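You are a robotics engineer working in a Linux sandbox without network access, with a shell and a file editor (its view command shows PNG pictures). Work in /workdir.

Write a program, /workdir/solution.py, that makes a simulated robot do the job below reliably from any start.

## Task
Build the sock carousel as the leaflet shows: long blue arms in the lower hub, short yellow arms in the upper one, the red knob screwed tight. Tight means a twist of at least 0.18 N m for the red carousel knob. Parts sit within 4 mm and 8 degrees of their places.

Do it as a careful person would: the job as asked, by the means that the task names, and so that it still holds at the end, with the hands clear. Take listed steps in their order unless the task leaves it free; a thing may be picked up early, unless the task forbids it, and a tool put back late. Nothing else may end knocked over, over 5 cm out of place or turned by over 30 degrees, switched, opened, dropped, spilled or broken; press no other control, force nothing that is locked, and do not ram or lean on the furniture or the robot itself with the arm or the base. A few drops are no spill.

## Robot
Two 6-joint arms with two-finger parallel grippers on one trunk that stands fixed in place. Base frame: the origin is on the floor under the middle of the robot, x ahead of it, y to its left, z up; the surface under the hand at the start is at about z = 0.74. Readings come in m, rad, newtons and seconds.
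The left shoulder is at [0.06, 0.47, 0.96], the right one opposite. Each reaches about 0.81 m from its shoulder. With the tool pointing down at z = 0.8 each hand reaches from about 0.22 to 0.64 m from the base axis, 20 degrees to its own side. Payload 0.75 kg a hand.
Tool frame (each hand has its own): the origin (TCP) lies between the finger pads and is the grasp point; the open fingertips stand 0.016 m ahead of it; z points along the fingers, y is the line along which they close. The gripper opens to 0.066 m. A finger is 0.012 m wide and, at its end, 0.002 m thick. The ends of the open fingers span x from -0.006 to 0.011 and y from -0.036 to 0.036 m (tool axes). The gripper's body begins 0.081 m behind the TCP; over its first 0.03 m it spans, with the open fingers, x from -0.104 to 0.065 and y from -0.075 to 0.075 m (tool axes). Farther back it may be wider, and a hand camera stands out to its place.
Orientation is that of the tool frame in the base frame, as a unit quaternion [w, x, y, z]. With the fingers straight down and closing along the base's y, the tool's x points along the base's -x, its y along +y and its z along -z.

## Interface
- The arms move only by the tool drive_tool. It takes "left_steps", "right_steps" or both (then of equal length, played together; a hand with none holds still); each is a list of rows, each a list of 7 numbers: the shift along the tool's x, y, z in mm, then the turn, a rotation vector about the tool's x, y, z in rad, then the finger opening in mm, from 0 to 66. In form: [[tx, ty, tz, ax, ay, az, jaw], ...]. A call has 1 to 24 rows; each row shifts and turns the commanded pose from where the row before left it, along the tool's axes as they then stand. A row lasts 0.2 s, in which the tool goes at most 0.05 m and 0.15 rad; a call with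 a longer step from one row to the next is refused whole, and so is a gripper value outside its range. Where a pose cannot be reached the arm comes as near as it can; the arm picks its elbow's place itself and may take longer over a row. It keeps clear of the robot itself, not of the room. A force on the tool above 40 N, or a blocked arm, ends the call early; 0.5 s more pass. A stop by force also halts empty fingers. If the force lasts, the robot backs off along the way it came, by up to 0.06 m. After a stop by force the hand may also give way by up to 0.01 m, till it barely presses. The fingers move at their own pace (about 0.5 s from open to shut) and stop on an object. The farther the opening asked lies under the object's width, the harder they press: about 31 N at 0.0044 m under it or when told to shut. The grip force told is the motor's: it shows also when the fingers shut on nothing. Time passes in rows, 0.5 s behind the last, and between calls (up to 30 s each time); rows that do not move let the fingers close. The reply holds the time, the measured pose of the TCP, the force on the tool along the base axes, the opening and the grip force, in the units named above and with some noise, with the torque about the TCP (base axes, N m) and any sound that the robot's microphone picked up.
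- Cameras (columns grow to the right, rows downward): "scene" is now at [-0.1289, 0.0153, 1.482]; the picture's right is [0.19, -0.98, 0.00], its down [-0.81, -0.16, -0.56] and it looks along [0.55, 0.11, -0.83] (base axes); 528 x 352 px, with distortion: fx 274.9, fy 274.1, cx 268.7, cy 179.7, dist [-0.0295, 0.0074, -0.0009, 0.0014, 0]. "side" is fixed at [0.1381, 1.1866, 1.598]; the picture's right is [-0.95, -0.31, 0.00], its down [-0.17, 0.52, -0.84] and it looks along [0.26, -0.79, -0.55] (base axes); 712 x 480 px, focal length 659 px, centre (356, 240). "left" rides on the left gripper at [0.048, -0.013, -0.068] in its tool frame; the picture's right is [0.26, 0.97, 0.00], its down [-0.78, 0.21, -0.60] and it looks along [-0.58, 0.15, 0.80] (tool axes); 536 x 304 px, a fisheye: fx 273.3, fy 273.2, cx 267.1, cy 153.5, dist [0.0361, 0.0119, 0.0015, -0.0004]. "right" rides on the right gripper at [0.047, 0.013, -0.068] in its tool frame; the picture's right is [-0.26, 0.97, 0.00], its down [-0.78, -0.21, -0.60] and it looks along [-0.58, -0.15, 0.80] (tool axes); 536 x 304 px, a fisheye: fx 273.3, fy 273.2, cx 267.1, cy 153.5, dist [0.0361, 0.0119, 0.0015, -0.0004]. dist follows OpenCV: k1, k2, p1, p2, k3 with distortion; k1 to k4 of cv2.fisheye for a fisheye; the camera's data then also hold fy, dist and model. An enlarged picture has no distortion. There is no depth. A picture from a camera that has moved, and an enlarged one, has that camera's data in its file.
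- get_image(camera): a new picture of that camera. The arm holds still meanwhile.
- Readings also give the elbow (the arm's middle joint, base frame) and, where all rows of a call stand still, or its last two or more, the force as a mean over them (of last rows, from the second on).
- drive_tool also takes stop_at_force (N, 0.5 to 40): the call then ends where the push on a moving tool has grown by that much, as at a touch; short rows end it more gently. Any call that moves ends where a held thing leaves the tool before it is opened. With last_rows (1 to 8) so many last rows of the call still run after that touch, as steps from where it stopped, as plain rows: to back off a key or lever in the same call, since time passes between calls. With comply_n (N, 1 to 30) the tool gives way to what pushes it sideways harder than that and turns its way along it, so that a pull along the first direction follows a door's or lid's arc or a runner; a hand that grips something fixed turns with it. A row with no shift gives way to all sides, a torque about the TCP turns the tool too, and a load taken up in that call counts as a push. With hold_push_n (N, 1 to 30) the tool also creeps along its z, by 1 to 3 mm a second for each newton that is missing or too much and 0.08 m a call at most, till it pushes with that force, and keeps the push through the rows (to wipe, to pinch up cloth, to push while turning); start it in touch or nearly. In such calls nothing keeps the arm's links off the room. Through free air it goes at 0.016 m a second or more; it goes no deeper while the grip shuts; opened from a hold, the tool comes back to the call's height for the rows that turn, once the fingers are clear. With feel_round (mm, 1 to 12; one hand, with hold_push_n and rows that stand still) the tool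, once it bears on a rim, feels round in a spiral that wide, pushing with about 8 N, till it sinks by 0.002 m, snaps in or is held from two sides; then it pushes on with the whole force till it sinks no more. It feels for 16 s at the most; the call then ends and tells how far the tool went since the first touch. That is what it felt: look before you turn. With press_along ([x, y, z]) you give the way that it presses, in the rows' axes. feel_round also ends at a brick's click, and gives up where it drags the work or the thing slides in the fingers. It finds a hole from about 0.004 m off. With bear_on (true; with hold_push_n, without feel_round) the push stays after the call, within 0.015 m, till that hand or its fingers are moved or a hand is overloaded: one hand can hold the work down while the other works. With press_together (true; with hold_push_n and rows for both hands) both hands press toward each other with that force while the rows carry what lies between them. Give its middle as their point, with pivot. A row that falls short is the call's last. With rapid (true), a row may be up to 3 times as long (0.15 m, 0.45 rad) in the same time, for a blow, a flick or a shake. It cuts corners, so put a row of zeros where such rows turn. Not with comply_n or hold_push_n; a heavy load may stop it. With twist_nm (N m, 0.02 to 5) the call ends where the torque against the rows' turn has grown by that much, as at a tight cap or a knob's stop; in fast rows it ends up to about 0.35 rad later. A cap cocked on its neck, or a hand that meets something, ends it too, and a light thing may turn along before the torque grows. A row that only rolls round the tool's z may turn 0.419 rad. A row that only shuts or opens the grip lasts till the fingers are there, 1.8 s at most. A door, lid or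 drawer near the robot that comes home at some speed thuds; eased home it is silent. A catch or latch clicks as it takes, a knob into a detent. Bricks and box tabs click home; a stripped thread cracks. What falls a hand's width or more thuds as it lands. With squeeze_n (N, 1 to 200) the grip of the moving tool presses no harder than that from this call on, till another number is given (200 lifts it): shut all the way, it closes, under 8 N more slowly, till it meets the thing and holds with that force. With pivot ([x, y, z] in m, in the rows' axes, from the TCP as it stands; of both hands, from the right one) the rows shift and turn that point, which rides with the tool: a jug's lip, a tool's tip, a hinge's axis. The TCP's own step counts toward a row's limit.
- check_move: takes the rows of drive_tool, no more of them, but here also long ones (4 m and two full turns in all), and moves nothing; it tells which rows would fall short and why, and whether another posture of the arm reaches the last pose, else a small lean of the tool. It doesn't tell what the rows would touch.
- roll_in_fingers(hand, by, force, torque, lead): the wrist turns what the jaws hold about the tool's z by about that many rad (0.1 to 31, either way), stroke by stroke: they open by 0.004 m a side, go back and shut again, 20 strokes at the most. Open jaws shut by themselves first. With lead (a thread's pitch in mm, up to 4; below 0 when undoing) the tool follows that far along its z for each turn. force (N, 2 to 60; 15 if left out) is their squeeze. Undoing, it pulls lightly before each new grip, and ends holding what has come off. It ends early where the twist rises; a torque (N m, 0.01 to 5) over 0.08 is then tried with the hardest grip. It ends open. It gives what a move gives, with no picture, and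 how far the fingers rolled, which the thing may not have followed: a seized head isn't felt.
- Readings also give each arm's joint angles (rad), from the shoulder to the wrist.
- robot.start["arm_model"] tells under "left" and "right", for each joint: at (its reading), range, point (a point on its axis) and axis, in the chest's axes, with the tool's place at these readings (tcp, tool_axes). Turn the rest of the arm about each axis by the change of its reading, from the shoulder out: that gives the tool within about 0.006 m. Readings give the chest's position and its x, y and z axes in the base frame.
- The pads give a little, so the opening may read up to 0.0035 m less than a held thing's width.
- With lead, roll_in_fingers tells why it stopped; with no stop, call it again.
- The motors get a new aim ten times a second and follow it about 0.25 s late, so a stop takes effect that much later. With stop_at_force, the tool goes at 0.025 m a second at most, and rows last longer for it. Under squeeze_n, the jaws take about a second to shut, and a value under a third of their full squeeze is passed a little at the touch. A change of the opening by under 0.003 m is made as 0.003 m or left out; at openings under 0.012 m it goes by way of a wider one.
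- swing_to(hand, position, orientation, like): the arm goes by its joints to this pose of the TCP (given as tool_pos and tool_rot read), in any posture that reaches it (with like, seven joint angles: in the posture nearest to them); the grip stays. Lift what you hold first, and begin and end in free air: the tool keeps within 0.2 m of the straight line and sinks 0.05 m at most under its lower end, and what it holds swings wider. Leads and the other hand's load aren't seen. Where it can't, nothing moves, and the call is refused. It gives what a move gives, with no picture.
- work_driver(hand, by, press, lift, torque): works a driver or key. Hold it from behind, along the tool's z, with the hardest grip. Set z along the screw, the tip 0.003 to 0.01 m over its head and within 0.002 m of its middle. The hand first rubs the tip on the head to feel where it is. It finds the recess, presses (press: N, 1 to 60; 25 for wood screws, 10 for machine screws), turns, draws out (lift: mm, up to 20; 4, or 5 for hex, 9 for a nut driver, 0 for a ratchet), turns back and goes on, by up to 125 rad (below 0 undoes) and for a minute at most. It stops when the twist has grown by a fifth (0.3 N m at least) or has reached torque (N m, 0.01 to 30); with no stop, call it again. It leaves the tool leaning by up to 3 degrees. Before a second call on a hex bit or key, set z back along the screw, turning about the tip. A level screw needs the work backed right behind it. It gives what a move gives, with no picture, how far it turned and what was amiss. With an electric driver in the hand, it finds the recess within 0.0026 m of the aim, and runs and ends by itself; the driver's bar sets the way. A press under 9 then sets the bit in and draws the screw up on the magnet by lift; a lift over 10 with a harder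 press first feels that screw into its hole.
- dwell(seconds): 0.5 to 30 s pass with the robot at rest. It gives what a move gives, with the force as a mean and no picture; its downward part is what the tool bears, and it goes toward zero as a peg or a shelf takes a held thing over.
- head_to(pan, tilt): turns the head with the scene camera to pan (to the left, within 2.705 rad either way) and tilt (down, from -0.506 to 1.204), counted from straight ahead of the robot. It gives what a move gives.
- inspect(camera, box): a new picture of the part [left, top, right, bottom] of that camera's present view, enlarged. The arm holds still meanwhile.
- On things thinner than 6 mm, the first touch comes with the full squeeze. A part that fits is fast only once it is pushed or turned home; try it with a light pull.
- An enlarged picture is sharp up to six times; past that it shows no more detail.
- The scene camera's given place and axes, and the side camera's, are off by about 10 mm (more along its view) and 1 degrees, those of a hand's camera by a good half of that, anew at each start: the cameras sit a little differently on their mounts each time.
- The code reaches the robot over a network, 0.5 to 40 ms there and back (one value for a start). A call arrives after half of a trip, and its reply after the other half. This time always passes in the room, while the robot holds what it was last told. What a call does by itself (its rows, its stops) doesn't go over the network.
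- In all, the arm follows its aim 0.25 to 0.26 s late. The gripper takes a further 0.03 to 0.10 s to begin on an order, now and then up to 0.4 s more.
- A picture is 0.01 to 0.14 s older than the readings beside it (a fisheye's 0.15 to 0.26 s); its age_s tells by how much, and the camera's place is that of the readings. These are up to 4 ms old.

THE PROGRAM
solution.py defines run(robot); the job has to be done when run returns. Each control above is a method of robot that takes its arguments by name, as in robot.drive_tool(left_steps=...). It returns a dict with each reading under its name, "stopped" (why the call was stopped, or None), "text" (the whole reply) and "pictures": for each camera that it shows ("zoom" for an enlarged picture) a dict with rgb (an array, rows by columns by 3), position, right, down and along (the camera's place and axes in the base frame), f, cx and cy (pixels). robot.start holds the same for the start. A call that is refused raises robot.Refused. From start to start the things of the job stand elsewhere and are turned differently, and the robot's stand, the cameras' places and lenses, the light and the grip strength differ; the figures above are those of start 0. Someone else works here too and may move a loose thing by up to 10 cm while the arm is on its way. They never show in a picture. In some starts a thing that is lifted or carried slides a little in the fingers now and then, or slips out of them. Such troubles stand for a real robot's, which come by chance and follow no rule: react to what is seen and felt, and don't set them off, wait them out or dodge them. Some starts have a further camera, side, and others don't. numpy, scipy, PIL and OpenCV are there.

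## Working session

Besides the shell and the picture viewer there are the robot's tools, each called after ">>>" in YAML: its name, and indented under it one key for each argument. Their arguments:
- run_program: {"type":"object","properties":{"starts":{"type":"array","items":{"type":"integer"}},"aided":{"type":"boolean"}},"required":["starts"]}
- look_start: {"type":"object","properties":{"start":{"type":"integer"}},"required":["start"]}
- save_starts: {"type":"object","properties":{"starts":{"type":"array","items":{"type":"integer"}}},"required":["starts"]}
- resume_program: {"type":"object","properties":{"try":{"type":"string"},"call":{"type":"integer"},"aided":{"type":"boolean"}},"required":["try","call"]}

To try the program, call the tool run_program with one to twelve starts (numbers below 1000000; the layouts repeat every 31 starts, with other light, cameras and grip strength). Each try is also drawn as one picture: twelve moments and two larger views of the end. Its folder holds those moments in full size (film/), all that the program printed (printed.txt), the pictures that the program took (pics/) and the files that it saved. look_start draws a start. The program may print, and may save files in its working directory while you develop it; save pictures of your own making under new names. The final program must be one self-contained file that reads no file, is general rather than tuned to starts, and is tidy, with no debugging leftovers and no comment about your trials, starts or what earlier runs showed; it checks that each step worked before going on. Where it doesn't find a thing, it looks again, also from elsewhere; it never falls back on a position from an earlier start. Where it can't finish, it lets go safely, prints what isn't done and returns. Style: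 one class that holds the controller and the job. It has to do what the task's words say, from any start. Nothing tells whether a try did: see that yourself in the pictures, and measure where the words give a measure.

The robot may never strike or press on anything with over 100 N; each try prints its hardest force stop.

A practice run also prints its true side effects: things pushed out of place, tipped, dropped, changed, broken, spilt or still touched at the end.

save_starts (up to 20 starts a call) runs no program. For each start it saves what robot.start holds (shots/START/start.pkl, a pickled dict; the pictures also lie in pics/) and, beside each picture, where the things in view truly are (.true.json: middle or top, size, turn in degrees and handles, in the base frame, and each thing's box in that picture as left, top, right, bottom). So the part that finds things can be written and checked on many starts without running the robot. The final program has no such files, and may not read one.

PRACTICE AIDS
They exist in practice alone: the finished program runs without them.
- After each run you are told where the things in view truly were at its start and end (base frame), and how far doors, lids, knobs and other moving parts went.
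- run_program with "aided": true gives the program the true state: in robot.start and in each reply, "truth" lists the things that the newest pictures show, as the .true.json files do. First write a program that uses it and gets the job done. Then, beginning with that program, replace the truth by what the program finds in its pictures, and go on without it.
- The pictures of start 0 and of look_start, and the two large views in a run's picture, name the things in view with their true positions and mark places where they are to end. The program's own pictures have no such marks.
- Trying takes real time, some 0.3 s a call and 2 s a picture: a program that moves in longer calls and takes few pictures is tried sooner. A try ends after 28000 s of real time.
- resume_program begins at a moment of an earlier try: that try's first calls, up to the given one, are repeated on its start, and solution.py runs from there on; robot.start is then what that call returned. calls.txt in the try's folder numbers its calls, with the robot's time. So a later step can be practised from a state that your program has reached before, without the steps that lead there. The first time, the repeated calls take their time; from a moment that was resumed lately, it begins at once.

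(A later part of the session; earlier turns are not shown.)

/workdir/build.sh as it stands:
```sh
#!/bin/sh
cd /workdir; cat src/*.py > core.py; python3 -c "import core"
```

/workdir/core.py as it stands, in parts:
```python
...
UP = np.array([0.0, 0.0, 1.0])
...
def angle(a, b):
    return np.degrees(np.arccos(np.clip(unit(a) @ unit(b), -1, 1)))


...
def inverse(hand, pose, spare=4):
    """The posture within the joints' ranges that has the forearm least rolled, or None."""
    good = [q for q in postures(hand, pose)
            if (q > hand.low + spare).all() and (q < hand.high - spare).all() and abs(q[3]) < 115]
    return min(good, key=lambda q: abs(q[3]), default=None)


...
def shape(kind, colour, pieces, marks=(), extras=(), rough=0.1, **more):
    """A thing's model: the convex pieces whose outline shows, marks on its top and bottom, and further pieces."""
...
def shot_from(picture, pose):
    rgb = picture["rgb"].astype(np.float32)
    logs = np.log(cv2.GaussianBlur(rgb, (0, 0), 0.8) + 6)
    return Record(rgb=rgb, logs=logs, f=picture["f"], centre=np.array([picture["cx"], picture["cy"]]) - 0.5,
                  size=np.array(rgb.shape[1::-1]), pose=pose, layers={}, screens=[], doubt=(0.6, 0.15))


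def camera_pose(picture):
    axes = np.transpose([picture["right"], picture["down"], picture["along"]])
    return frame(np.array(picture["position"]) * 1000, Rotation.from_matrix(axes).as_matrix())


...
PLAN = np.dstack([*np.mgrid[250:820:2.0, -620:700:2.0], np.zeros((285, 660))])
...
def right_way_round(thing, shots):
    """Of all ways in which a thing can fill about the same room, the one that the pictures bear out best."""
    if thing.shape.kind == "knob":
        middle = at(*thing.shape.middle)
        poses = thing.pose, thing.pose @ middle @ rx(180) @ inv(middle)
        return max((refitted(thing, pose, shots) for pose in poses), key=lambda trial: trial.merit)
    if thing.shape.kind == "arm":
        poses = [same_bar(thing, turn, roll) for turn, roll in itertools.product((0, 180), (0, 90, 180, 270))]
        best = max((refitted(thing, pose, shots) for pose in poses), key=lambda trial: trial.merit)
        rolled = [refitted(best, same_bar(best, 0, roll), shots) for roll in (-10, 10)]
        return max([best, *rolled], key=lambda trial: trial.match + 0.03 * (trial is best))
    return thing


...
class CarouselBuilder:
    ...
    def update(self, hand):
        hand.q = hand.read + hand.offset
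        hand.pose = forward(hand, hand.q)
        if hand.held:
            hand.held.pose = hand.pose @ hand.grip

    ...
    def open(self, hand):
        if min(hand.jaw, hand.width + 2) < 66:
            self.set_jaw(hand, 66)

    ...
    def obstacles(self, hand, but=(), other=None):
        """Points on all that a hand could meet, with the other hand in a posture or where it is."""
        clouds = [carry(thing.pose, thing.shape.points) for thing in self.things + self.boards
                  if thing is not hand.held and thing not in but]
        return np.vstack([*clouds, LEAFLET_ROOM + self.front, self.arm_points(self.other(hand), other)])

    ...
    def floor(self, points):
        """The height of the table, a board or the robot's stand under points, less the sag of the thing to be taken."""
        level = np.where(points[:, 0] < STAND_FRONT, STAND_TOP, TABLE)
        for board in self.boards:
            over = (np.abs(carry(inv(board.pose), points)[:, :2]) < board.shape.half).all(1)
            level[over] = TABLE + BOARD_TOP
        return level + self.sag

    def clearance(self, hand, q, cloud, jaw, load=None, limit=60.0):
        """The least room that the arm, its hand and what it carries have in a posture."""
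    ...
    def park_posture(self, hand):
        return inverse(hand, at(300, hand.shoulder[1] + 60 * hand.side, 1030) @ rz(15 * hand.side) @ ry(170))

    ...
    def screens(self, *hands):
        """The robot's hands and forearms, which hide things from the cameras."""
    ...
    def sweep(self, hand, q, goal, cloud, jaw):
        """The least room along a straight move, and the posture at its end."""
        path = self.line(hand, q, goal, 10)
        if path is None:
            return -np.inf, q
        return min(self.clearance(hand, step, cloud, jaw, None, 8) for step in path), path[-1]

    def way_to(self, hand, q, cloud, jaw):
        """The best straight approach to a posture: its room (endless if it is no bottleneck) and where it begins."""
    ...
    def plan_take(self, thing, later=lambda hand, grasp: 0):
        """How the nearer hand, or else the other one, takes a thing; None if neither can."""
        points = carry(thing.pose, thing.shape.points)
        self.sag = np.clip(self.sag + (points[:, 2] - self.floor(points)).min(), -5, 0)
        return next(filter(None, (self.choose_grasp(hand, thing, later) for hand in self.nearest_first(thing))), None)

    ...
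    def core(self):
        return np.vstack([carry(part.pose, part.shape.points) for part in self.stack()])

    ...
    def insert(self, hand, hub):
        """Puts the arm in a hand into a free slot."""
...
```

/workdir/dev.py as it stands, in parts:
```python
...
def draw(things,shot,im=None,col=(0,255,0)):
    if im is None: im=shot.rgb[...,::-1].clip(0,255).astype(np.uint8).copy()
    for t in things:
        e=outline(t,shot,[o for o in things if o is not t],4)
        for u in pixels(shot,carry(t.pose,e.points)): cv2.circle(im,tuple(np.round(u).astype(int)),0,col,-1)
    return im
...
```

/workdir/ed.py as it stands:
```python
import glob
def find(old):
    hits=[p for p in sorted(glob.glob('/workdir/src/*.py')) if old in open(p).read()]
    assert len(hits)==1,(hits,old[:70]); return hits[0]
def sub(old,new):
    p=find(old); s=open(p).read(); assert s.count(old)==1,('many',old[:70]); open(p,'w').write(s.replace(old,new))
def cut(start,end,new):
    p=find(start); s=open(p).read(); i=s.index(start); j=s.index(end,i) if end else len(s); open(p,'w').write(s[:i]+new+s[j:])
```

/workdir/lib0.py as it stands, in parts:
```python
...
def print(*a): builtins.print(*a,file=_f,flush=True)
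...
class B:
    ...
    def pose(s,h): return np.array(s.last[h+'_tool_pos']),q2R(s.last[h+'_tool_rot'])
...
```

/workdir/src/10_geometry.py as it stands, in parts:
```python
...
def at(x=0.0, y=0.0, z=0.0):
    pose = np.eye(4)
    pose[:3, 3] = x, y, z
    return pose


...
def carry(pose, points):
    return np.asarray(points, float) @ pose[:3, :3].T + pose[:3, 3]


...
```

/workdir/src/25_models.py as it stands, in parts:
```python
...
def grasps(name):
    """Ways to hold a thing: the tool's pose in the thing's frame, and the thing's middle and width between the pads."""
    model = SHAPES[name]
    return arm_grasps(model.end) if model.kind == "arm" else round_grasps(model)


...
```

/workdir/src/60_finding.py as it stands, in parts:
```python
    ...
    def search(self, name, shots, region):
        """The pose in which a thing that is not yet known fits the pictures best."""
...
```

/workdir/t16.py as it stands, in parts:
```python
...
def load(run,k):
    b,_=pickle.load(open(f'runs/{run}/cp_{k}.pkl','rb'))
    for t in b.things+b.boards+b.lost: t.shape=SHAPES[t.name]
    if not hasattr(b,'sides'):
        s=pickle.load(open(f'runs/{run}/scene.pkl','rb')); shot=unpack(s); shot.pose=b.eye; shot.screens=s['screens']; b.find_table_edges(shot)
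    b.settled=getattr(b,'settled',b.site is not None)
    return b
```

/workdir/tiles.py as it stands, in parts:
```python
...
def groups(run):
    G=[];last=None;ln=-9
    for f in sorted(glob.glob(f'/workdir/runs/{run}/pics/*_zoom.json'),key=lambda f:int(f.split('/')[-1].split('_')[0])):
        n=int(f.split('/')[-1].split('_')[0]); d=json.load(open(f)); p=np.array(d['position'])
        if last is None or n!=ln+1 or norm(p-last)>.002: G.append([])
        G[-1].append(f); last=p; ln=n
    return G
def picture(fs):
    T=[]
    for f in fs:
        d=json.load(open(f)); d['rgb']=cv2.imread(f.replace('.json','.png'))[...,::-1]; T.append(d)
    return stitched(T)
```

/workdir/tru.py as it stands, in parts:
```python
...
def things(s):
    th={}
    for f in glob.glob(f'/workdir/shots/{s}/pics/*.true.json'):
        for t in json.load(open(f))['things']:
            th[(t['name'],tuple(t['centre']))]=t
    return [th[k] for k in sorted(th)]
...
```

View /workdir/v/a.png

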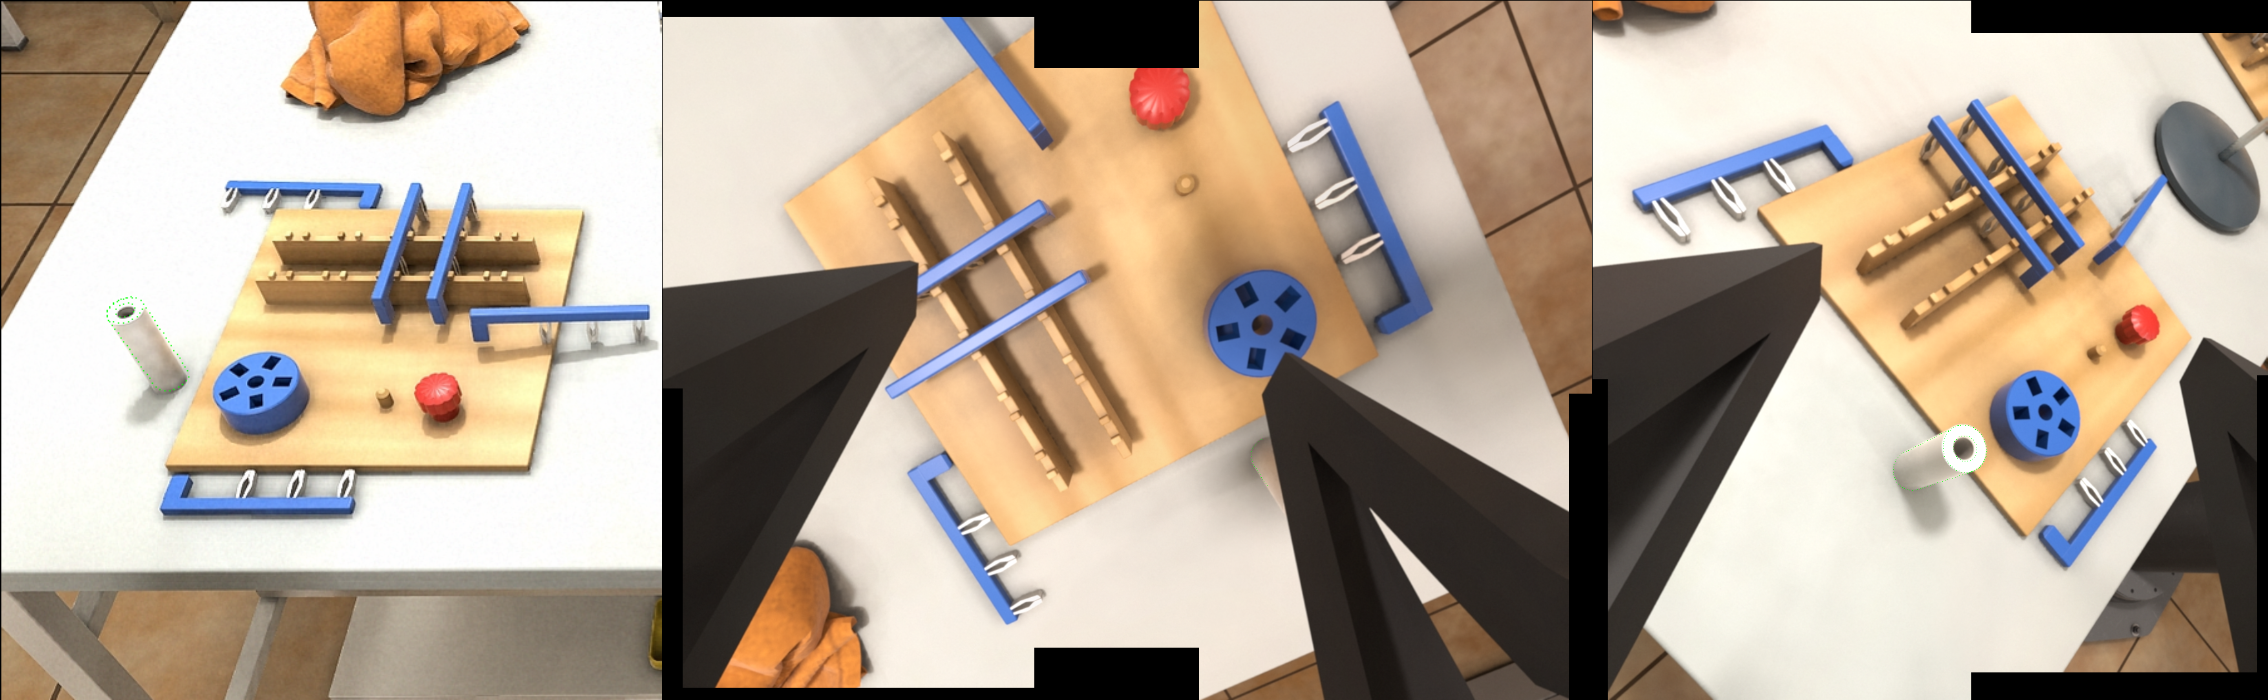

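```bash
cd /workdir && cat t16.py tiles.py dev.py | head -120; cat src/55_calibrating.py; ls runs/029_start87 | grep -v jpg | grep -v obs_ | head -40; tail -3 runs/029_start87/calls.txt
```

```text
from exp import *
core.print=print
def load(run,k):
    b,_=pickle.load(open(f'runs/{run}/cp_{k}.pkl','rb'))
    for t in b.things+b.boards+b.lost: t.shape=SHAPES[t.name]
    if not hasattr(b,'sides'):
        s=pickle.load(open(f'runs/{run}/scene.pkl','rb')); shot=unpack(s); shot.pose=b.eye; shot.screens=s['screens']; b.find_table_edges(shot)
    b.settled=getattr(b,'settled',b.site is not None)
    return b
import json,glob
from core import *
def groups(run):
    G=[];last=None;ln=-9
    for f in sorted(glob.glob(f'/workdir/runs/{run}/pics/*_zoom.json'),key=lambda f:int(f.split('/')[-1].split('_')[0])):
        n=int(f.split('/')[-1].split('_')[0]); d=json.load(open(f)); p=np.array(d['position'])
        if last is None or n!=ln+1 or norm(p-last)>.002: G.append([])
        G[-1].append(f); last=p; ln=n
    return G
def picture(fs):
    T=[]
    for f in fs:
        d=json.load(open(f)); d['rgb']=cv2.imread(f.replace('.json','.png'))[...,::-1]; T.append(d)
    return stitched(T)
"dev wrapper: logging, picture saving"
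import sys,time,pickle,os,traceback; sys.path.insert(0,'/workdir')
from core import *
import core
np.set_printoptions(precision=2,suppress=True,linewidth=170)
_f=None
def log(*a):
    global _f
    if _f is None: _f=open('log.txt','a')
    print(*a,file=_f,flush=True)
class Spy:
    def __init__(s,robot): s._r=robot; s.start=robot.start; s.Refused=robot.Refused; s.n=0; s.truth={}; s.real=0; s.t0=time.time(); s.keep(robot.start); s.last_pic=None
    def keep(s,r):
        if r.get('truth') : s.last_truth=r['truth']
    def __getattr__(s,name):
        f=getattr(s._r,name)
        def call(**k):
            t=time.time(); s.n+=1
            try: r=f(**k)
            except Exception as e: log(' refused',name,str(e)[:150]); raise
            s.real+=time.time()-t; s.keep(r)
            if name=='inspect': s.last_pic=r['pictures']['zoom']
            if r.get('stopped'): log('STOP',name,r['stopped'])
            txt=[l for l in r['text'].split('\n') if not l.startswith(('time','left_','right_','chest','head pan','zoom','truth')) and 'joints allow' not in l]
            if txt and name!='inspect' and name!='get_image': log('TEXT',s.n,name,' | '.join(txt)[:400])
            return r
        return call
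def draw(things,shot,im=None,col=(0,255,0)):
    if im is None: im=shot.rgb[...,::-1].clip(0,255).astype(np.uint8).copy()
    for t in things:
        e=outline(t,shot,[o for o in things if o is not t],4)
        for u in pixels(shot,carry(t.pose,e.points)): cv2.circle(im,tuple(np.round(u).astype(int)),0,col,-1)
    return im
def pack(shot): return dict(rgb=shot.rgb.clip(0,255).astype(np.uint8),f=shot.f,centre=shot.centre,pose=shot.pose,hand=getattr(getattr(shot,'hand',None),'name',None),read=getattr(shot,'read',None))
def unpack(d):
    s=shot_from(dict(rgb=d['rgb'],f=d['f'],cx=d['centre'][0]+.5,cy=d['centre'][1]+.5),d['pose']); s.name=d['hand']; s.read=d['read']; return s
NAMES={'carousel foot':'foot','white carousel post':'post','blue hub':'blue hub','yellow hub':'yellow hub','long blue peg arm':'blue arm','short yellow peg arm':'yellow arm','white flanged spool':'spool','teal hub cover':'cover'}
def from_truth(ts):
    out=[]
    for t in ts:
        if t['name'] not in NAMES: continue
        n=NAMES[t['name']]; S=SHAPES[n]
        out.append(Record(name=n,shape=S,truth=t,pose=at(*np.array(t['centre'])*1000)@rz(t['yaw'])@(rx(t['tilt']) if t['tilt']>45 else np.eye(4))@at(*-S.middle)))
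    return out

    # ------------------------------------------------------------------------ calibrating

    def camera(self, hand, read):
        return forward(hand, read + hand.offset) @ hand.mount

    def record(self, thing, shot):
        """Keeps where one picture shows a thing, as seen from the camera."""
        seen = Record(shape=thing.shape, pose=thing.pose)
        still = Record(**{**vars(shot), "doubt": (0.01, 0.001)})
        covariance = fit([seen], [spread(10, 10)], [still], (3, 2))
        if seen.match > 0.6:
            covariance += spread(0.2, 0.1, inv(shot.pose) @ seen.pose)
            self.sightings.append(Record(hand=shot.hand, read=shot.read, relative=inv(still.pose) @ seen.pose,
                                         weight=inv(np.linalg.cholesky(covariance)), place=thing.place))

    def calibrate(self):
        """Finds the joint offsets and camera mounts with which all sightings of each thing agree."""
        places = list({id(sighting.place): sighting.place for sighting in self.sightings}.values())
        first = {id(body): 12 * k for k, body in enumerate(self.hands)}
        first.update({id(place): 24 + 6 * k for k, place in enumerate(places)})
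        doubts = [np.diag([0.6, 0.6, 0.6, 2, 2, 2]) ** 2, spread(7, 0.6)] * 2 + [spread(100, 30)] * len(places)
        stiffness = 1 / np.diag(block_diag(*doubts))
        for tolerance in 1e5, 1e3, 100, 30, 30:
            normal, pull = np.diag(stiffness), np.zeros(len(stiffness))
            pull[:24] = stiffness[:24] * np.concatenate([np.r_[-hand.offset, gap(hand.mount, hand.nominal)]
                                                         for hand in self.hands])
            for place in places:
                if place.flat:
                    index = first[id(place)] + np.array([2, 3, 4])
                    weights = np.array([2, 0.002, 0.002]) ** -2.0
                    normal[index, index] += weights
                    pull[index] += weights * (TABLE - place.pose[2, 3], -place.pose[2, 1], place.pose[2, 0])
            for sighting in self.sightings:
                hand, relative = sighting.hand, sighting.relative
                miss = sighting.weight @ gap(self.camera(hand, sighting.read) @ relative, sighting.place.pose)
                slopes = sighting.weight @ np.c_[adjoint(hand.mount @ relative) @ jacobian(hand, sighting.read + hand.offset),
                                                 adjoint(relative), -np.eye(6)]
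                index = np.r_[first[id(hand)] + np.arange(12), first[id(sighting.place)] + np.arange(6)]
                sighting.miss, trust = norm(miss), 1 / (1 + miss @ miss / tolerance)
                normal[np.ix_(index, index)] += trust * slopes.T @ slopes
                pull[index] += trust * slopes.T @ miss
            steps = np.linalg.solve(normal, pull).reshape(-1, 6)
            for hand, offset, mount in zip(self.hands, steps[0:4:2], steps[1:4:2]):
                hand.offset, hand.mount = hand.offset + offset, nudge(hand.mount, mount)
                self.update(hand)
            for place, step in zip(places, steps[4:]):
                place.pose = nudge(place.pose, step)

    def calibrate_on(self, hand, hub):
        """Looks at a hub from all round, and calibrates the hand after each look."""
        home = heading(hand.shoulder - hub.pose[:3, 3])
        hub.place, turns, misses = Record(pose=hub.pose, flat=False), range(0, 72, 9), 0
        for turn, rise, roll in (0, 70, 0), (0, 80, -110), (50, 45, 0), (0, 35, 0), (-50, 45, 0), (0, 80, 110):
            shot = self.look(hand, carry(hub.pose, hub.shape.key), 130, home + turn, rise, 15 + 3 * len(turns), roll=roll)
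            seen = Record(shape=hub.shape, pose=hub.pose, place=hub.place)
            if shot and self.locate(seen, shot, 40, turns) > 0.7:
                if len(turns) > 1:
                    hub.place.pose, turns = seen.pose, (0,)
                self.record(seen, shot)
                self.calibrate()
                hub.pose = hub.place.pose
            elif shot:
                misses += 1
                if misses > 1:
                    raise RuntimeError("the %s is no longer in its place" % hub.name)
calls.txt
cp_0.pkl
cp_1.pkl
cp_10.pkl
cp_11.pkl
cp_12.pkl
cp_13.pkl
cp_14.pkl
cp_2.pkl
cp_3.pkl
cp_4.pkl
cp_5.pkl
cp_6.pkl
cp_7.pkl
cp_8.pkl
cp_9.pkl
film
film.png
log.txt
pics
printed.txt
scene.pkl
solution.py
start.pkl
survey_left.pkl
survey_right.pkl
1378 1790.8 s swing_to
1379 1791.8 s dwell
1380 1791.8 s inspect
```

```bash
cd /workdir && cat > ex1.py <<'E'
"replay of examines"
from t16 import *
import tiles,re
def cases(run,pat='arm'):
    L=open(f'runs/{run}/log.txt').read().split('\n'); cp=None; out=[]
    for l in L:
        if l.startswith('CHECKPOINT'): cp=int(l.split()[1])
        m=re.match(r' examine (\d+) (.*?) (-?\d\.\d\d) \[(.*?)\] hd (\S+) tilt (\S+)',l)
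        if m and pat in m.group(2) and cp is not None: out.append(dict(run=run,cp=cp,n=int(m.group(1)),name=m.group(2),match=float(m.group(3)),pos=np.array(m.group(4).split(),float),tilt=float(m.group(6)),hd=float(m.group(5))))
    return out
_G={}
def setup(c):
    run=c['run']; b=load(run,c['cp']); b.__class__=CarouselBuilder
    G=_G.setdefault(run,None) or tiles.groups(run); _G[run]=G
    t=min((t for t in b.things+b.lost if t.name==c['name'] and not t.fitted),key=lambda t:norm(t.pose[:3,3]-c['pos']))
    if t in b.things: b.things.remove(t)
    shots=[]
    for n in (c['n'],c['n']+1):
        if not os.path.exists(f'runs/{run}/{n:03d}_exam.jpg'): continue
        p=tiles.picture(G[n-1]); cam=camera_pose(p)
        best=None
        for h in b.hands:
            q=inverse(h,cam@inv(h.nominal),0)
            if q is not None and (best is None or norm(h.shoulder-c['pos'])<best[0]): best=(norm(h.shoulder-c['pos']),h,q)
        if best is None: return None
        _,h,q=best; h.read=q; h.width=h.jaw=66; b.update(h)
        s=shot_from(p,h.pose@h.mount); s.screens=b.screens(h); shots.append(s)
    mid=c['pos']+ (t.shape.middle[0]*np.array([np.cos(np.radians(c['hd'])),np.sin(np.radians(c['hd'])),0]))
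    return b,t,shots,norm(PLAN[...,:2]-mid[:2],axis=2)<30
def show(t,shots): cv2.imwrite('v/a.png',np.hstack([cv2.resize(draw([t],s),None,fx=700/s.size[1],fy=700/s.size[1]) for s in shots]))
if __name__=='__main__':
    run=sys.argv[1]
    for c in cases(run):
        if len(sys.argv)>2 and str(c['n']) not in sys.argv[2:]: continue
        b,t,shots,region=setup(c); b.sag=0
        old=core.refitted
        def r(thing,pose,sh):
            x=old(thing,pose,sh); print('   refit tilt %.0f -> %.0f z %.1f match %.2f merit %.1f'%(angle(pose[:3,2],UP),angle(x.pose[:3,2],UP),x.pose[2,3],x.match,x.merit)); return x
        if len(sys.argv)>2: core.refitted=r
        f=b.search(c['name'],shots,region); core.refitted=old
        print(c['n'],'%.2f'%c['match'],c['pos'],c['tilt'],'->','%.2f'%f.match,f.pose[:3,3].round(1),'%.0f'%angle(f.pose[:3,2],UP)); show(f,shots)
E
export OMP_NUM_THREADS=1; python3 ex1.py 029_start87 200 208 215; python3 - <<'E'
import sys; sys.path.insert(0,'/workdir')
from ex1 import *
import glob
allc=[c for r in sorted(glob.glob('/workdir/runs/02[6-9]_*')) for c in cases(r.split('/')[-1])]
m=np.array([c['match'] for c in allc]); print(len(m),np.percentile(m,[2,5,10,25,50]))
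for c in allc:
    if c['match']<0.85: print(c['run'],c['n'],c['name'],c['match'],c['tilt'])
E
```

```text
   refit tilt 87 -> 87 z 739.7 match 0.71 merit 9.6
   refit tilt 177 -> 167 z 745.1 match 0.57 merit 0.3
   refit tilt 93 -> 80 z 741.0 match 0.51 merit -0.4
   refit tilt 3 -> 13 z 736.0 match 0.69 merit 6.7
   refit tilt 87 -> 91 z 741.5 match 0.64 merit 1.9
   refit tilt 3 -> 5 z 736.2 match 0.60 merit 3.3
   refit tilt 93 -> 85 z 741.4 match 0.70 merit 0.9
   refit tilt 177 -> 179 z 745.4 match 0.43 merit 0.9
   refit tilt 77 -> 87 z 739.6 match 0.72 merit 9.5
   refit tilt 97 -> 87 z 739.7 match 0.73 merit 9.8
200 0.72 [682.2 -69.4 739.8] 87.0 -> 0.71 [682.1 -69.  739.7] 87
   refit tilt 89 -> 87 z 739.9 match 0.79 merit 10.8
   refit tilt 179 -> 167 z 745.0 match 0.65 merit 0.9
   refit tilt 91 -> 92 z 741.2 match 0.68 merit 0.4
   refit tilt 1 -> 13 z 735.6 match 0.77 merit 9.4
   refit tilt 89 -> 89 z 741.0 match 0.75 merit 1.8
   refit tilt 1 -> 13 z 735.9 match 0.78 merit 3.2
   refit tilt 91 -> 93 z 741.2 match 0.71 merit 0.9
   refit tilt 179 -> 166 z 744.5 match 0.63 merit 1.0
   refit tilt 77 -> 87 z 740.0 match 0.80 merit 10.9
   refit tilt 97 -> 87 z 740.1 match 0.79 merit 10.9
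208 0.79 [684.  -74.  739.7] 87.0 -> 0.79 [683.8 -73.7 739.9] 87
   refit tilt 105 -> 105 z 742.9 match 0.96 merit 12.2
   refit tilt 165 -> 179 z 745.1 match 0.60 merit 0.8
   refit tilt 75 -> 75 z 740.6 match 0.70 merit 1.1
   refit tilt 15 -> 1 z 735.5 match 0.72 merit 4.8
   refit tilt 105 -> 105 z 743.3 match 0.73 merit 1.4
   refit tilt 15 -> 2 z 735.7 match 0.75 merit 3.8
   refit tilt 75 -> 75 z 741.0 match 0.70 merit 1.1
   refit tilt 165 -> 178 z 744.8 match 0.59 merit 1.2
   refit tilt 95 -> 105 z 742.8 match 0.96 merit 12.2
   refit tilt 115 -> 105 z 742.9 match 0.96 merit 12.2
215 0.96 [682.9 -74.9 742.9] 105.0 -> 0.96 [682.8 -74.3 742.9] 105
323 [0.03 0.71 0.77 0.89 0.91]
027_start22 154 yellow arm 0.77 1.0
027_start22 163 yellow arm 0.78 1.0
027_start24 99 blue arm 0.0 0.0
027_start24 225 yellow arm 0.79 0.0
027_start24 255 yellow arm 0.79 0.0
027_start24 266 yellow arm 0.15 90.0
027_start24 273 yellow arm 0.8 8.0
027_start24 274 yellow arm 0.0 0.0
027_start24 276 yellow arm 0.0 0.0
027_start49 87 blue arm 0.75 13.0
027_start49 121 yellow arm 0.73 1.0
027_start49 129 yellow arm 0.73 1.0
027_start49 135 yellow arm 0.06 3.0
027_start49 140 yellow arm 0.54 8.0
027_start49 141 yellow arm 0.16 91.0
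027_start49 143 yellow arm 0.0 0.0
027_start49 145 yellow arm 0.8 0.0
027_start65 140 yellow arm 0.77 0.0
027_start65 159 yellow arm 0.81 1.0
027_start65 189 yellow arm 0.17 92.0
027_start65 196 yellow arm 0.29 178.0
027_start65 197 yellow arm 0.0 0.0
027_start65 199 yellow arm 0.53 179.0
027_start65 201 yellow arm 0.0 180.0
027_start65 203 yellow arm 0.0 90.0
027_start65 205 yellow arm 0.44 173.0
027_start66 143 yellow arm 0.79 1.0
027_start66 153 yellow arm 0.82 1.0
027_start67 182 yellow arm 0.74 0.0
027_start75 139 yellow arm 0.81 1.0
027_start75 150 yellow arm 0.81 1.0
027_start75 167 yellow arm 0.8 0.0
028_start62 128 yellow arm 0.79 0.0
028_start62 148 yellow arm 0.8 1.0
028_start63 126 yellow arm 0.73 0.0
028_start64 130 yellow arm 0.73 1.0
028_start64 155 yellow arm 0.75 6.0
028_start64 187 yellow arm 0.79 1.0
028_start68 122 yellow arm 0.76 0.0
028_start68 174 yellow arm 0.76 101.0
028_start70 124 yellow arm 0.78 1.0
028_start70 136 yellow arm 0.73 1.0
028_start70 164 yellow arm 0.78 1.0
028_start70 193 yellow arm 0.82 84.0
028_start70 194 yellow arm 0.81 91.0
028_start70 196 yellow arm 0.77 92.0
028_start70 204 yellow arm 0.83 95.0
028_start71 124 yellow arm 0.72 1.0
028_start71 148 yellow arm 0.71 1.0
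028_start71 169 yellow arm 0.71 1.0
028_start74 155 yellow arm 0.75 1.0
028_start74 166 yellow arm 0.79 1.0
028_start76 201 yellow arm 0.83 1.0
029_start78 142 yellow arm 0.83 92.0
029_start79 31 blue arm 0.5 100.0
029_start87 200 yellow arm 0.72 87.0
029_start87 208 yellow arm 0.79 87.0
```

```bash
cd /workdir && export OMP_NUM_THREADS=1; python3 - <<'E'
from ed import *
sub("for roll in (-10, 10)]","for roll in (-20, -10, 10, 20)]")
E
./build.sh; cat > ex2.py <<'E'
from ex1 import *
import glob
allc=[c for r in sorted(glob.glob('/workdir/runs/02[7-9]_*')) for c in cases(r.split('/')[-1])]
sel=[c for c in allc if 0.55<c['match']<0.87][int(sys.argv[1])::2]
for c in sel:
    try: b,t,shots,region=setup(c)
    except Exception as e: print(c['run'],c['n'],'skip'); continue
    if len(shots)<2: continue
    b.sag=0; f=b.search(c['name'],shots,region)
    print(c['run'],c['n'],'%.2f'%c['match'],c['pos'],c['tilt'],'->','%.2f'%f.match,(f.pose[:3,3]-c['pos']).round(1),'%.0f'%angle(f.pose[:3,2],UP),flush=True)
E
(python3 ex2.py 0 > /tmp/e0.txt 2>&1 &) ; python3 ex2.py 1 > /tmp/e1.txt 2>&1; sleep 8; cat /tmp/e0.txt /tmp/e1.txt | sort
```

```text
027_start22 154 0.77 [ 565.7 -292.1  772.2] 1.0 -> 0.90 [ 1.  -0.3 -0.2] 6
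027_start22 163 0.78 [ 566.1 -332.3  772.7] 1.0 -> 0.90 [1.  1.  0.2] 6
027_start24 127 0.86 [543.1 476.2 754.9] 88.0 -> 0.78 [  -0.6 -131.7   -9.8] 21
027_start24 225 skip
027_start24 255 skip
027_start24 273 0.80 [ 374.  -572.8  761.7] 8.0 -> 0.00 [-27.   15.8 -25.5] 1
027_start49 121 0.73 [ 560.8 -199.7  773. ] 1.0 -> 0.90 [-0.9  0.2  0.1] 6
027_start49 129 0.73 [ 560.3 -239.6  773. ] 1.0 -> 0.89 [-0.8 -0.6 -0.3] 6
027_start49 145 0.80 [ 560.8 -279.4  773.9] 0.0 -> 0.89 [ 0.2  0.6 -0.7] 7
027_start49 87 0.75 [678.1 410.5 785. ] 13.0 -> 0.99 [-122.7   56.5  -25.6] 13
027_start65 140 0.77 [ 584.8 -211.8  772.6] 0.0 -> 0.91 [-0.4 -1.  -0.2] 5
027_start65 159 0.81 [ 587.5 -252.   772.9] 1.0 -> 0.91 [-0.6 -0.4 -0.5] 4
027_start66 143 0.79 [ 537.  -206.3  774.8] 1.0 -> 0.90 [-0.9 -0.4 -0.4] 5
027_start66 153 0.82 [ 542.5 -245.8  774.7] 1.0 -> 0.90 [-1.1 -0.4  0.1] 6
027_start67 182 0.74 [ 565.  -272.6  775.9] 0.0 -> 0.90 [ 0.6  0.3 -0.2] 6
027_start75 139 0.81 [ 508.8 -122.4  773.7] 1.0 -> 0.89 [ 0.6  1.2 -0. ] 5
027_start75 150 0.81 [ 600.2 -172.5  773.6] 1.0 -> 0.94 [ 0.7  0.3 -0.4] 5
027_start75 167 0.80 [ 513.6 -201.6  773.9] 0.0 -> 0.90 [1.  1.3 0.4] 6
028_start62 128 0.79 [ 508.2 -199.2  776.5] 0.0 -> 0.88 [ 0.2 -0.6 -0.6] 4
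028_start62 148 0.80 [ 507.6 -278.9  776.5] 1.0 -> 0.87 [ 0.1 -0.7 -0.8] 5
028_start63 126 0.73 [ 562.  -154.2  774.1] 0.0 -> 0.91 [0.6 0.2 0.7] 6
028_start63 148 0.85 [ 561.3 -275.9  774.6] 0.0 -> 0.91 [ 0.6 -0.2  0.2] 4
028_start64 130 0.73 [ 515.3 -205.5  769.5] 1.0 -> 0.88 [ 0.4  0.8 -0.1] 7
028_start64 155 0.75 [ 520.  -287.8  767.2] 6.0 -> 0.91 [ 0.1  0.4 -0.1] 8
028_start64 166 0.85 [ 525.7 -363.3  770.1] 1.0 -> 0.90 [ 0.3  0.3 -0.5] 4
028_start64 187 0.79 [ 522.3 -322.7  769.6] 1.0 -> 0.91 [0.1 0.7 0.4] 6
028_start68 122 0.76 [ 561.8 -248.7  774.7] 0.0 -> 0.88 [ 0.3 -0.9 -0.4] 5
028_start68 159 0.86 [ 561.7 -288.6  774.8] 0.0 -> 0.89 [ 0.3 -1.1 -0.5] 4
028_start68 174 0.76 [ 629.1 -135.6  745.5] 101.0 -> 0.77 [ 0.7 -0.8  0. ] 101
028_start70 124 0.78 [ 552.  -150.5  771. ] 1.0 -> 0.90 [0.1 0.4 0.2] 6
028_start70 136 0.73 [ 552.5 -190.4  770.9] 1.0 -> 0.88 [ 0.4 -0.2 -0.1] 5
028_start70 164 0.78 [ 552.6 -230.5  770.8] 1.0 -> 0.90 [ 0.1 -0.2  0.3] 6
028_start70 193 skip
028_start70 194 0.81 [ 574.2 -380.   744.8] 91.0 -> 0.97 [ 0.4  0.1 -0.8] 80
028_start70 196 0.77 [ 574.4 -380.4  745.2] 92.0 -> 0.93 [ 0.3  0.4 -1.2] 80
028_start70 204 0.83 [ 574.4 -380.1  746.1] 95.0 -> 0.93 [ 0.2  0.2 -1.3] 80
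028_start71 124 0.72 [ 579.8 -192.9  773.2] 1.0 -> 0.89 [ 0.7 -0.3  0.7] 6
028_start71 148 0.71 [ 580.3 -232.5  773.1] 1.0 -> 0.89 [0.9 0.5 0.6] 6
028_start71 169 0.71 [ 581.  -273.2  773.2] 1.0 -> 0.91 [0.7 0.4 0.4] 6
028_start74 155 0.75 [ 555.2 -222.9  770.9] 1.0 -> 0.90 [-1.3 -0.2 -0.5] 5
028_start74 166 0.79 [ 556.5 -262.5  770.5] 1.0 -> 0.91 [-0.8 -0.7 -0.5] 4
028_start76 201 0.83 [ 572.5 -428.   772.8] 1.0 -> 0.89 [-0.5  0.4  0.3] 4
029_start78 142 0.83 [ 405.3 -105.8  744.4] 92.0 -> 0.87 [0.6 0.  0.5] 107
029_start87 200 0.72 [682.2 -69.4 739.8] 87.0 -> 0.95 [-1.8 -1.1  3.5] 106
029_start87 208 0.79 [684.  -74.  739.7] 87.0 -> 0.94 [-1.5 -0.6  3.1] 105
```

```bash
cd /workdir && export OMP_NUM_THREADS=1; cat > t29.py <<'E'
from ex1 import *
c=[c for c in cases('029_start87') if c['n']==215][0]
b,t,shots,region=setup(c); b.sag=0; f=b.search(c['name'],shots,region); t.pose=f.pose; b.things.append(t)
for h in b.hands: h.read=b.park_posture(h)-h.offset; b.update(h)
pickle.dump(t.pose,open('/tmp/pose87.pkl','wb'))
print(t.pose, b.plan_take(t), b.sag)
pts=carry(t.pose,t.shape.points); print('lowest over floor',(pts[:,2]-b.floor(pts)).min())
h=b.right; cloud=b.obstacles(h,[t],b.park_posture(b.left)); own=pts
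from collections import Counter
C=Counter()
for g in grasps(t.name):
    tool=t.pose@g.tool; ends=carry(tool,LOW_CORNERS)
    if not (ends[:,2]>b.floor(ends)).all(): C['low']+=1; continue
    q=inverse(h,tool,6)
    if q is None: C['reach']+=1; continue
    r=b.clearance(h,q,cloud,g.width+5,None,8); ro=[b.clearance(h,q,own,j,None,8) for j in (g.width+20,g.width+13,g.width+9)]
    sw=b.sweep(h,q,at(z=45)@tool,cloud,g.width)[0]
    print(g.style[:4],g.cost,q.round(),'room %.1f'%r,np.round(ro,1),'sweep %.1f'%sw, 'way %.1f'%b.way_to(h,q,np.vstack([cloud,own]),g.width+13)[0])
print(C)
E
python3 t29.py | head -90; grep -n "def inverse" -A14 src/10_geometry.py; grep -n "def postures" -A32 src/10_geometry.py
```

```text
[[ -0.98  -0.04  -0.18 682.8 ]
 [ -0.18   0.25   0.95 -74.34]
 [  0.     0.97  -0.26 742.85]
 [  0.     0.     0.     1.  ]] None -3.4021339308551433
lowest over floor 0.0
(63, 4.7, 30, 0) 22.0 [  37.   75.   37.  -14.   40. -143.] room 1.6 [-3.5 -2.7 -2.5] sweep 8.0 way inf
(63, 4.7, 45, 180) 20.0 [ 40.  70.  53. -51.  22.  74.] room -1.4 [-3.5 -3.5 -2.2] sweep 4.4 way inf
(63, 4.7, 45, 180) 22.0 [ 40.  70.  53. -51.  22.  74.] room -1.9 [-3.5 -4.  -3. ] sweep 4.4 way inf
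(63, 4.7, 45, 180) 22.0 [ 40.  71.  52. -50.  23.  73.] room -1.1 [-3.1 -3.  -2.4] sweep 4.6 way inf
Counter({'low': 2442, 'reach': 212})
163:def inverse(hand, pose, spare=4):
164-    """The posture within the joints' ranges that has the forearm least rolled, or None."""
165-    good = [q for q in postures(hand, pose)
166-            if (q > hand.low + spare).all() and (q < hand.high - spare).all() and abs(q[3]) < 115]
167-    return min(good, key=lambda q: abs(q[3]), default=None)
168-
169-
170-def hand_from(model, chest):
171-    """The arm's dimensions, and how its readings map to the joint angles used here."""
172-    moving = [0, 1, 3, 4, 5, 6]
173-    points = (np.array(model["point"]) + chest) * 1000
174-    tool = frame((np.array(model["tcp"]) + chest) * 1000,
175-                 Rotation.from_matrix(np.transpose(model["tool_axes"])).as_matrix())
176-    hand = Record(shoulder=points[1], upper=norm(points[3] - points[1]), moving=moving,
177-                 fore=norm(points[5] - points[3]), tool=norm(tool[:3, 3] - points[5]))
145:def postures(hand, pose):
146-    """The elbow-up joint angles that give a tool pose, whatever the joints' ranges."""
147-    wrist = pose[:3, 3] - hand.tool * pose[:3, 2] - hand.shoulder
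148-    bend = (wrist @ wrist - hand.upper ** 2 - hand.fore ** 2) / (2 * hand.upper * hand.fore)
149-    if abs(bend) >= 1:
150-        return []
151-    bend = np.arccos(bend)
152-    lean = np.arctan2(norm(wrist[:2]), wrist[2]) - np.arctan2(
153-        hand.fore * np.sin(bend), hand.upper + hand.fore * np.cos(bend))
154-    base = [heading(wrist), np.degrees(lean), np.degrees(bend)]
155-    rest = (rz(base[0]) @ ry(base[1] + base[2]))[:3, :3].T @ pose[:3, :3]
156-    found = []
157-    for roll in heading(rest[:, 2]), wrap(heading(rest[:, 2]) + 180):
158-        level = rz(-roll)[:3, :3] @ rest
159-        found.append(np.r_[base, roll, heading(level[[2, 0], 2]), heading(level[1, [1, 0]])])
160-    return found
161-
162-
163-def inverse(hand, pose, spare=4):
164-    """The posture within the joints' ranges that has the forearm least rolled, or None."""
165-    good = [q for q in postures(hand, pose)
166-            if (q > hand.low + spare).all() and (q < hand.high - spare).all() and abs(q[3]) < 115]
167-    return min(good, key=lambda q: abs(q[3]), default=None)
168-
169-
170-def hand_from(model, chest):
171-    """The arm's dimensions, and how its readings map to the joint angles used here."""
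172-    moving = [0, 1, 3, 4, 5, 6]
173-    points = (np.array(model["point"]) + chest) * 1000
174-    tool = frame((np.array(model["tcp"]) + chest) * 1000,
175-                 Rotation.from_matrix(np.transpose(model["tool_axes"])).as_matrix())
176-    hand = Record(shoulder=points[1], upper=norm(points[3] - points[1]), moving=moving,
177-                 fore=norm(points[5] - points[3]), tool=norm(tool[:3, 3] - points[5]))
```

```bash
cd /workdir && python3 - <<'E'
import re,glob,numpy as np
rows=[]
for f in sorted(glob.glob('/workdir/runs/029*/log.txt')):
    L=open(f).read().split('\n')
    for i,l in enumerate(L):
        if l.startswith('  jaw') and '(0, ' in l:
            j=i-1; blk=[]
            while L[j].startswith('  creep') or L[j].startswith(' deeper') or L[j].startswith('HELD'):
                blk.insert(0,L[j]); j-=1
            if L[j].startswith('  glide'):
                cs=[b for b in blk if 'creep' in b]
                if any('deeper' in b for b in blk): cs=cs[:-1]
                for k,b in enumerate(cs):
                    ex=float(re.search(r'ex ([\d.]+)',b).group(1)); m=np.array(re.search(r'-> \[(.*?)\]',b).group(1).split(),float)
                    rows.append((ex+np.linalg.norm(m),f.split('/')[-2],j+2+k,k,len(cs),b))
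print(len(rows),np.percentile([r[0] for r in rows],[50,80,90,95,99]))
for r in sorted(rows,key=lambda r:-r[0])[:16]: print(r)
E
grep -n "held_up" src/*.py
```

```text
752 [2.26908095 3.31690796 4.09849433 4.98804665 7.67756972]
(np.float64(16.61927595879687), '029_start87', 725, 5, 6, '  creep [-0.8  0.7 -4.7] cmd [-0.8  0.7 -4.7] -> [-2.2 -0.5 -3.8] F [-9.8, -9.2, 9.6] ex 12.2')
(np.float64(13.09799959983992), '029_start87', 724, 4, 6, '  creep [-0.7  0.5 -5.6] cmd [-0.4  0.5 -5.4] -> [-1.7  0.  -4.7] F [-7.4, -7.4, 6.7] ex 8.1')
(np.float64(11.647357155721473), '029_start87', 50, 6, 8, '  creep [ 1.  -0.7  1.2] cmd [ 4.5 -1.7 10.8] -> [ 0.7 -0.3  6.1] F [-1.9, 1.9, -7.8] ex 5.5')
(np.float64(8.655804677345547), '029_start87', 723, 3, 6, '  creep [-0.4  0.3 -6.6] cmd [ 0.3  0.8 -6. ] -> [-1.8 -0.4 -4.6] F [-11.4, -9.9, 5.5] ex 3.7')
(np.float64(8.256604182158393), '029_start85', 45, 1, 6, '  creep [ 0.9 -0.2  2.1] cmd [ 5.2  1.6 22.7] -> [1.7 0.3 4. ] F [-1.8, 0.6, -4.4] ex 3.9')
(np.float64(7.8108440016582685), '029_start87', 633, 3, 5, '  creep [ 0.2 -0.4 -8.4] cmd [ 0.4 -0.3 -8.4] -> [ 0.5 -0.5 -2.2] F [-0.6, -2.4, 4.2] ex 5.5')
(np.float64(7.807345007480165), '029_start83', 92, 4, 6, '  creep [ 0.2 -0.4  0.6] cmd [ 1.5 -3.4  8.9] -> [ 0.4 -1.1  3.2] F [-2.7, 3.5, -6.5] ex 4.4')
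(np.float64(7.800769185258003), '029_start85', 46, 2, 6, '  creep [ 1.7  0.3 -4. ] cmd [ -6.3  -5.1 -29. ] -> [-2.5 -0.1 -6. ] F [2.0, -0.1, 2.5] ex 1.3')
(np.float64(7.559201613716317), '029_start78', 476, 4, 6, '  creep [-1.4  0.7 -0.2] cmd [ 6.4  3.  12.4] -> [2.2 1.  4.1] F [-1.5, -0.2, -6.6] ex 2.8')
(np.float64(6.987400787401182), '029_start87', 634, 4, 5, '  creep [ 0.5 -0.5 -3.2] cmd [ 0.6 -0.4 -3.2] -> [ 0.3 -0.2 -0.7] F [-0.5, -1.4, 3.9] ex 6.2')
(np.float64(6.962793601019715), '029_start87', 31, 1, 4, '  creep [ 0.4  2.1 -0.3] cmd [-0.6  6.  -4.8] -> [-0.3  1.3 -1.3] F [2.1, -1.8, 3.7] ex 5.1')
(np.float64(6.951363298439521), '029_start87', 219, 3, 6, '  creep [-1.2  0.2 -3.8] cmd [-3.3  0.4  0.1] -> [-1.  -0.9 -2.4] F [5.1, -1.3, 2.2] ex 4.2')
(np.float64(6.783266665599966), '029_start77', 644, 1, 7, '  creep [ 1.1 -1.7  1.4] cmd [ 3.9 -5.5 12.6] -> [1.6 0.3 1.3] F [-1.7, 1.0, -4.6] ex 4.7')
(np.float64(6.77797338380595), '029_start85', 593, 5, 6, '  creep [-0.7  1.3 -0.3] cmd [-0.3  1.3  1.1] -> [-0.8  1.3 -0.4] F [7.0, -3.3, 9.5] ex 5.2')
(np.float64(6.555294535724685), '029_start77', 648, 5, 7, '  creep [ 0.7 -0.3  0.6] cmd [ 4.3 -3.5 12. ] -> [ 0.  -0.7  1.5] F [-2.7, 0.5, -4.6] ex 4.9')
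(np.float64(6.512876483254676), '029_start79', 370, 4, 6, '  creep [ 0.1 -0.5  0.7] cmd [ 3.7  1.8 13.9] -> [-0.2 -0.2  3.1] F [-0.6, -1.5, -6.6] ex 3.4')
src/40_motion.py:114:    def held_up(self, hand):
src/70_handling.py:81:                if not again or norm(error(rest)) > 1.5 and not self.held_up(hand):
src/70_handling.py:83:            if norm(error(rest)) > 6 or self.held_up(hand):
src/75_placing.py:76:                    if self.held_up(hand):
```

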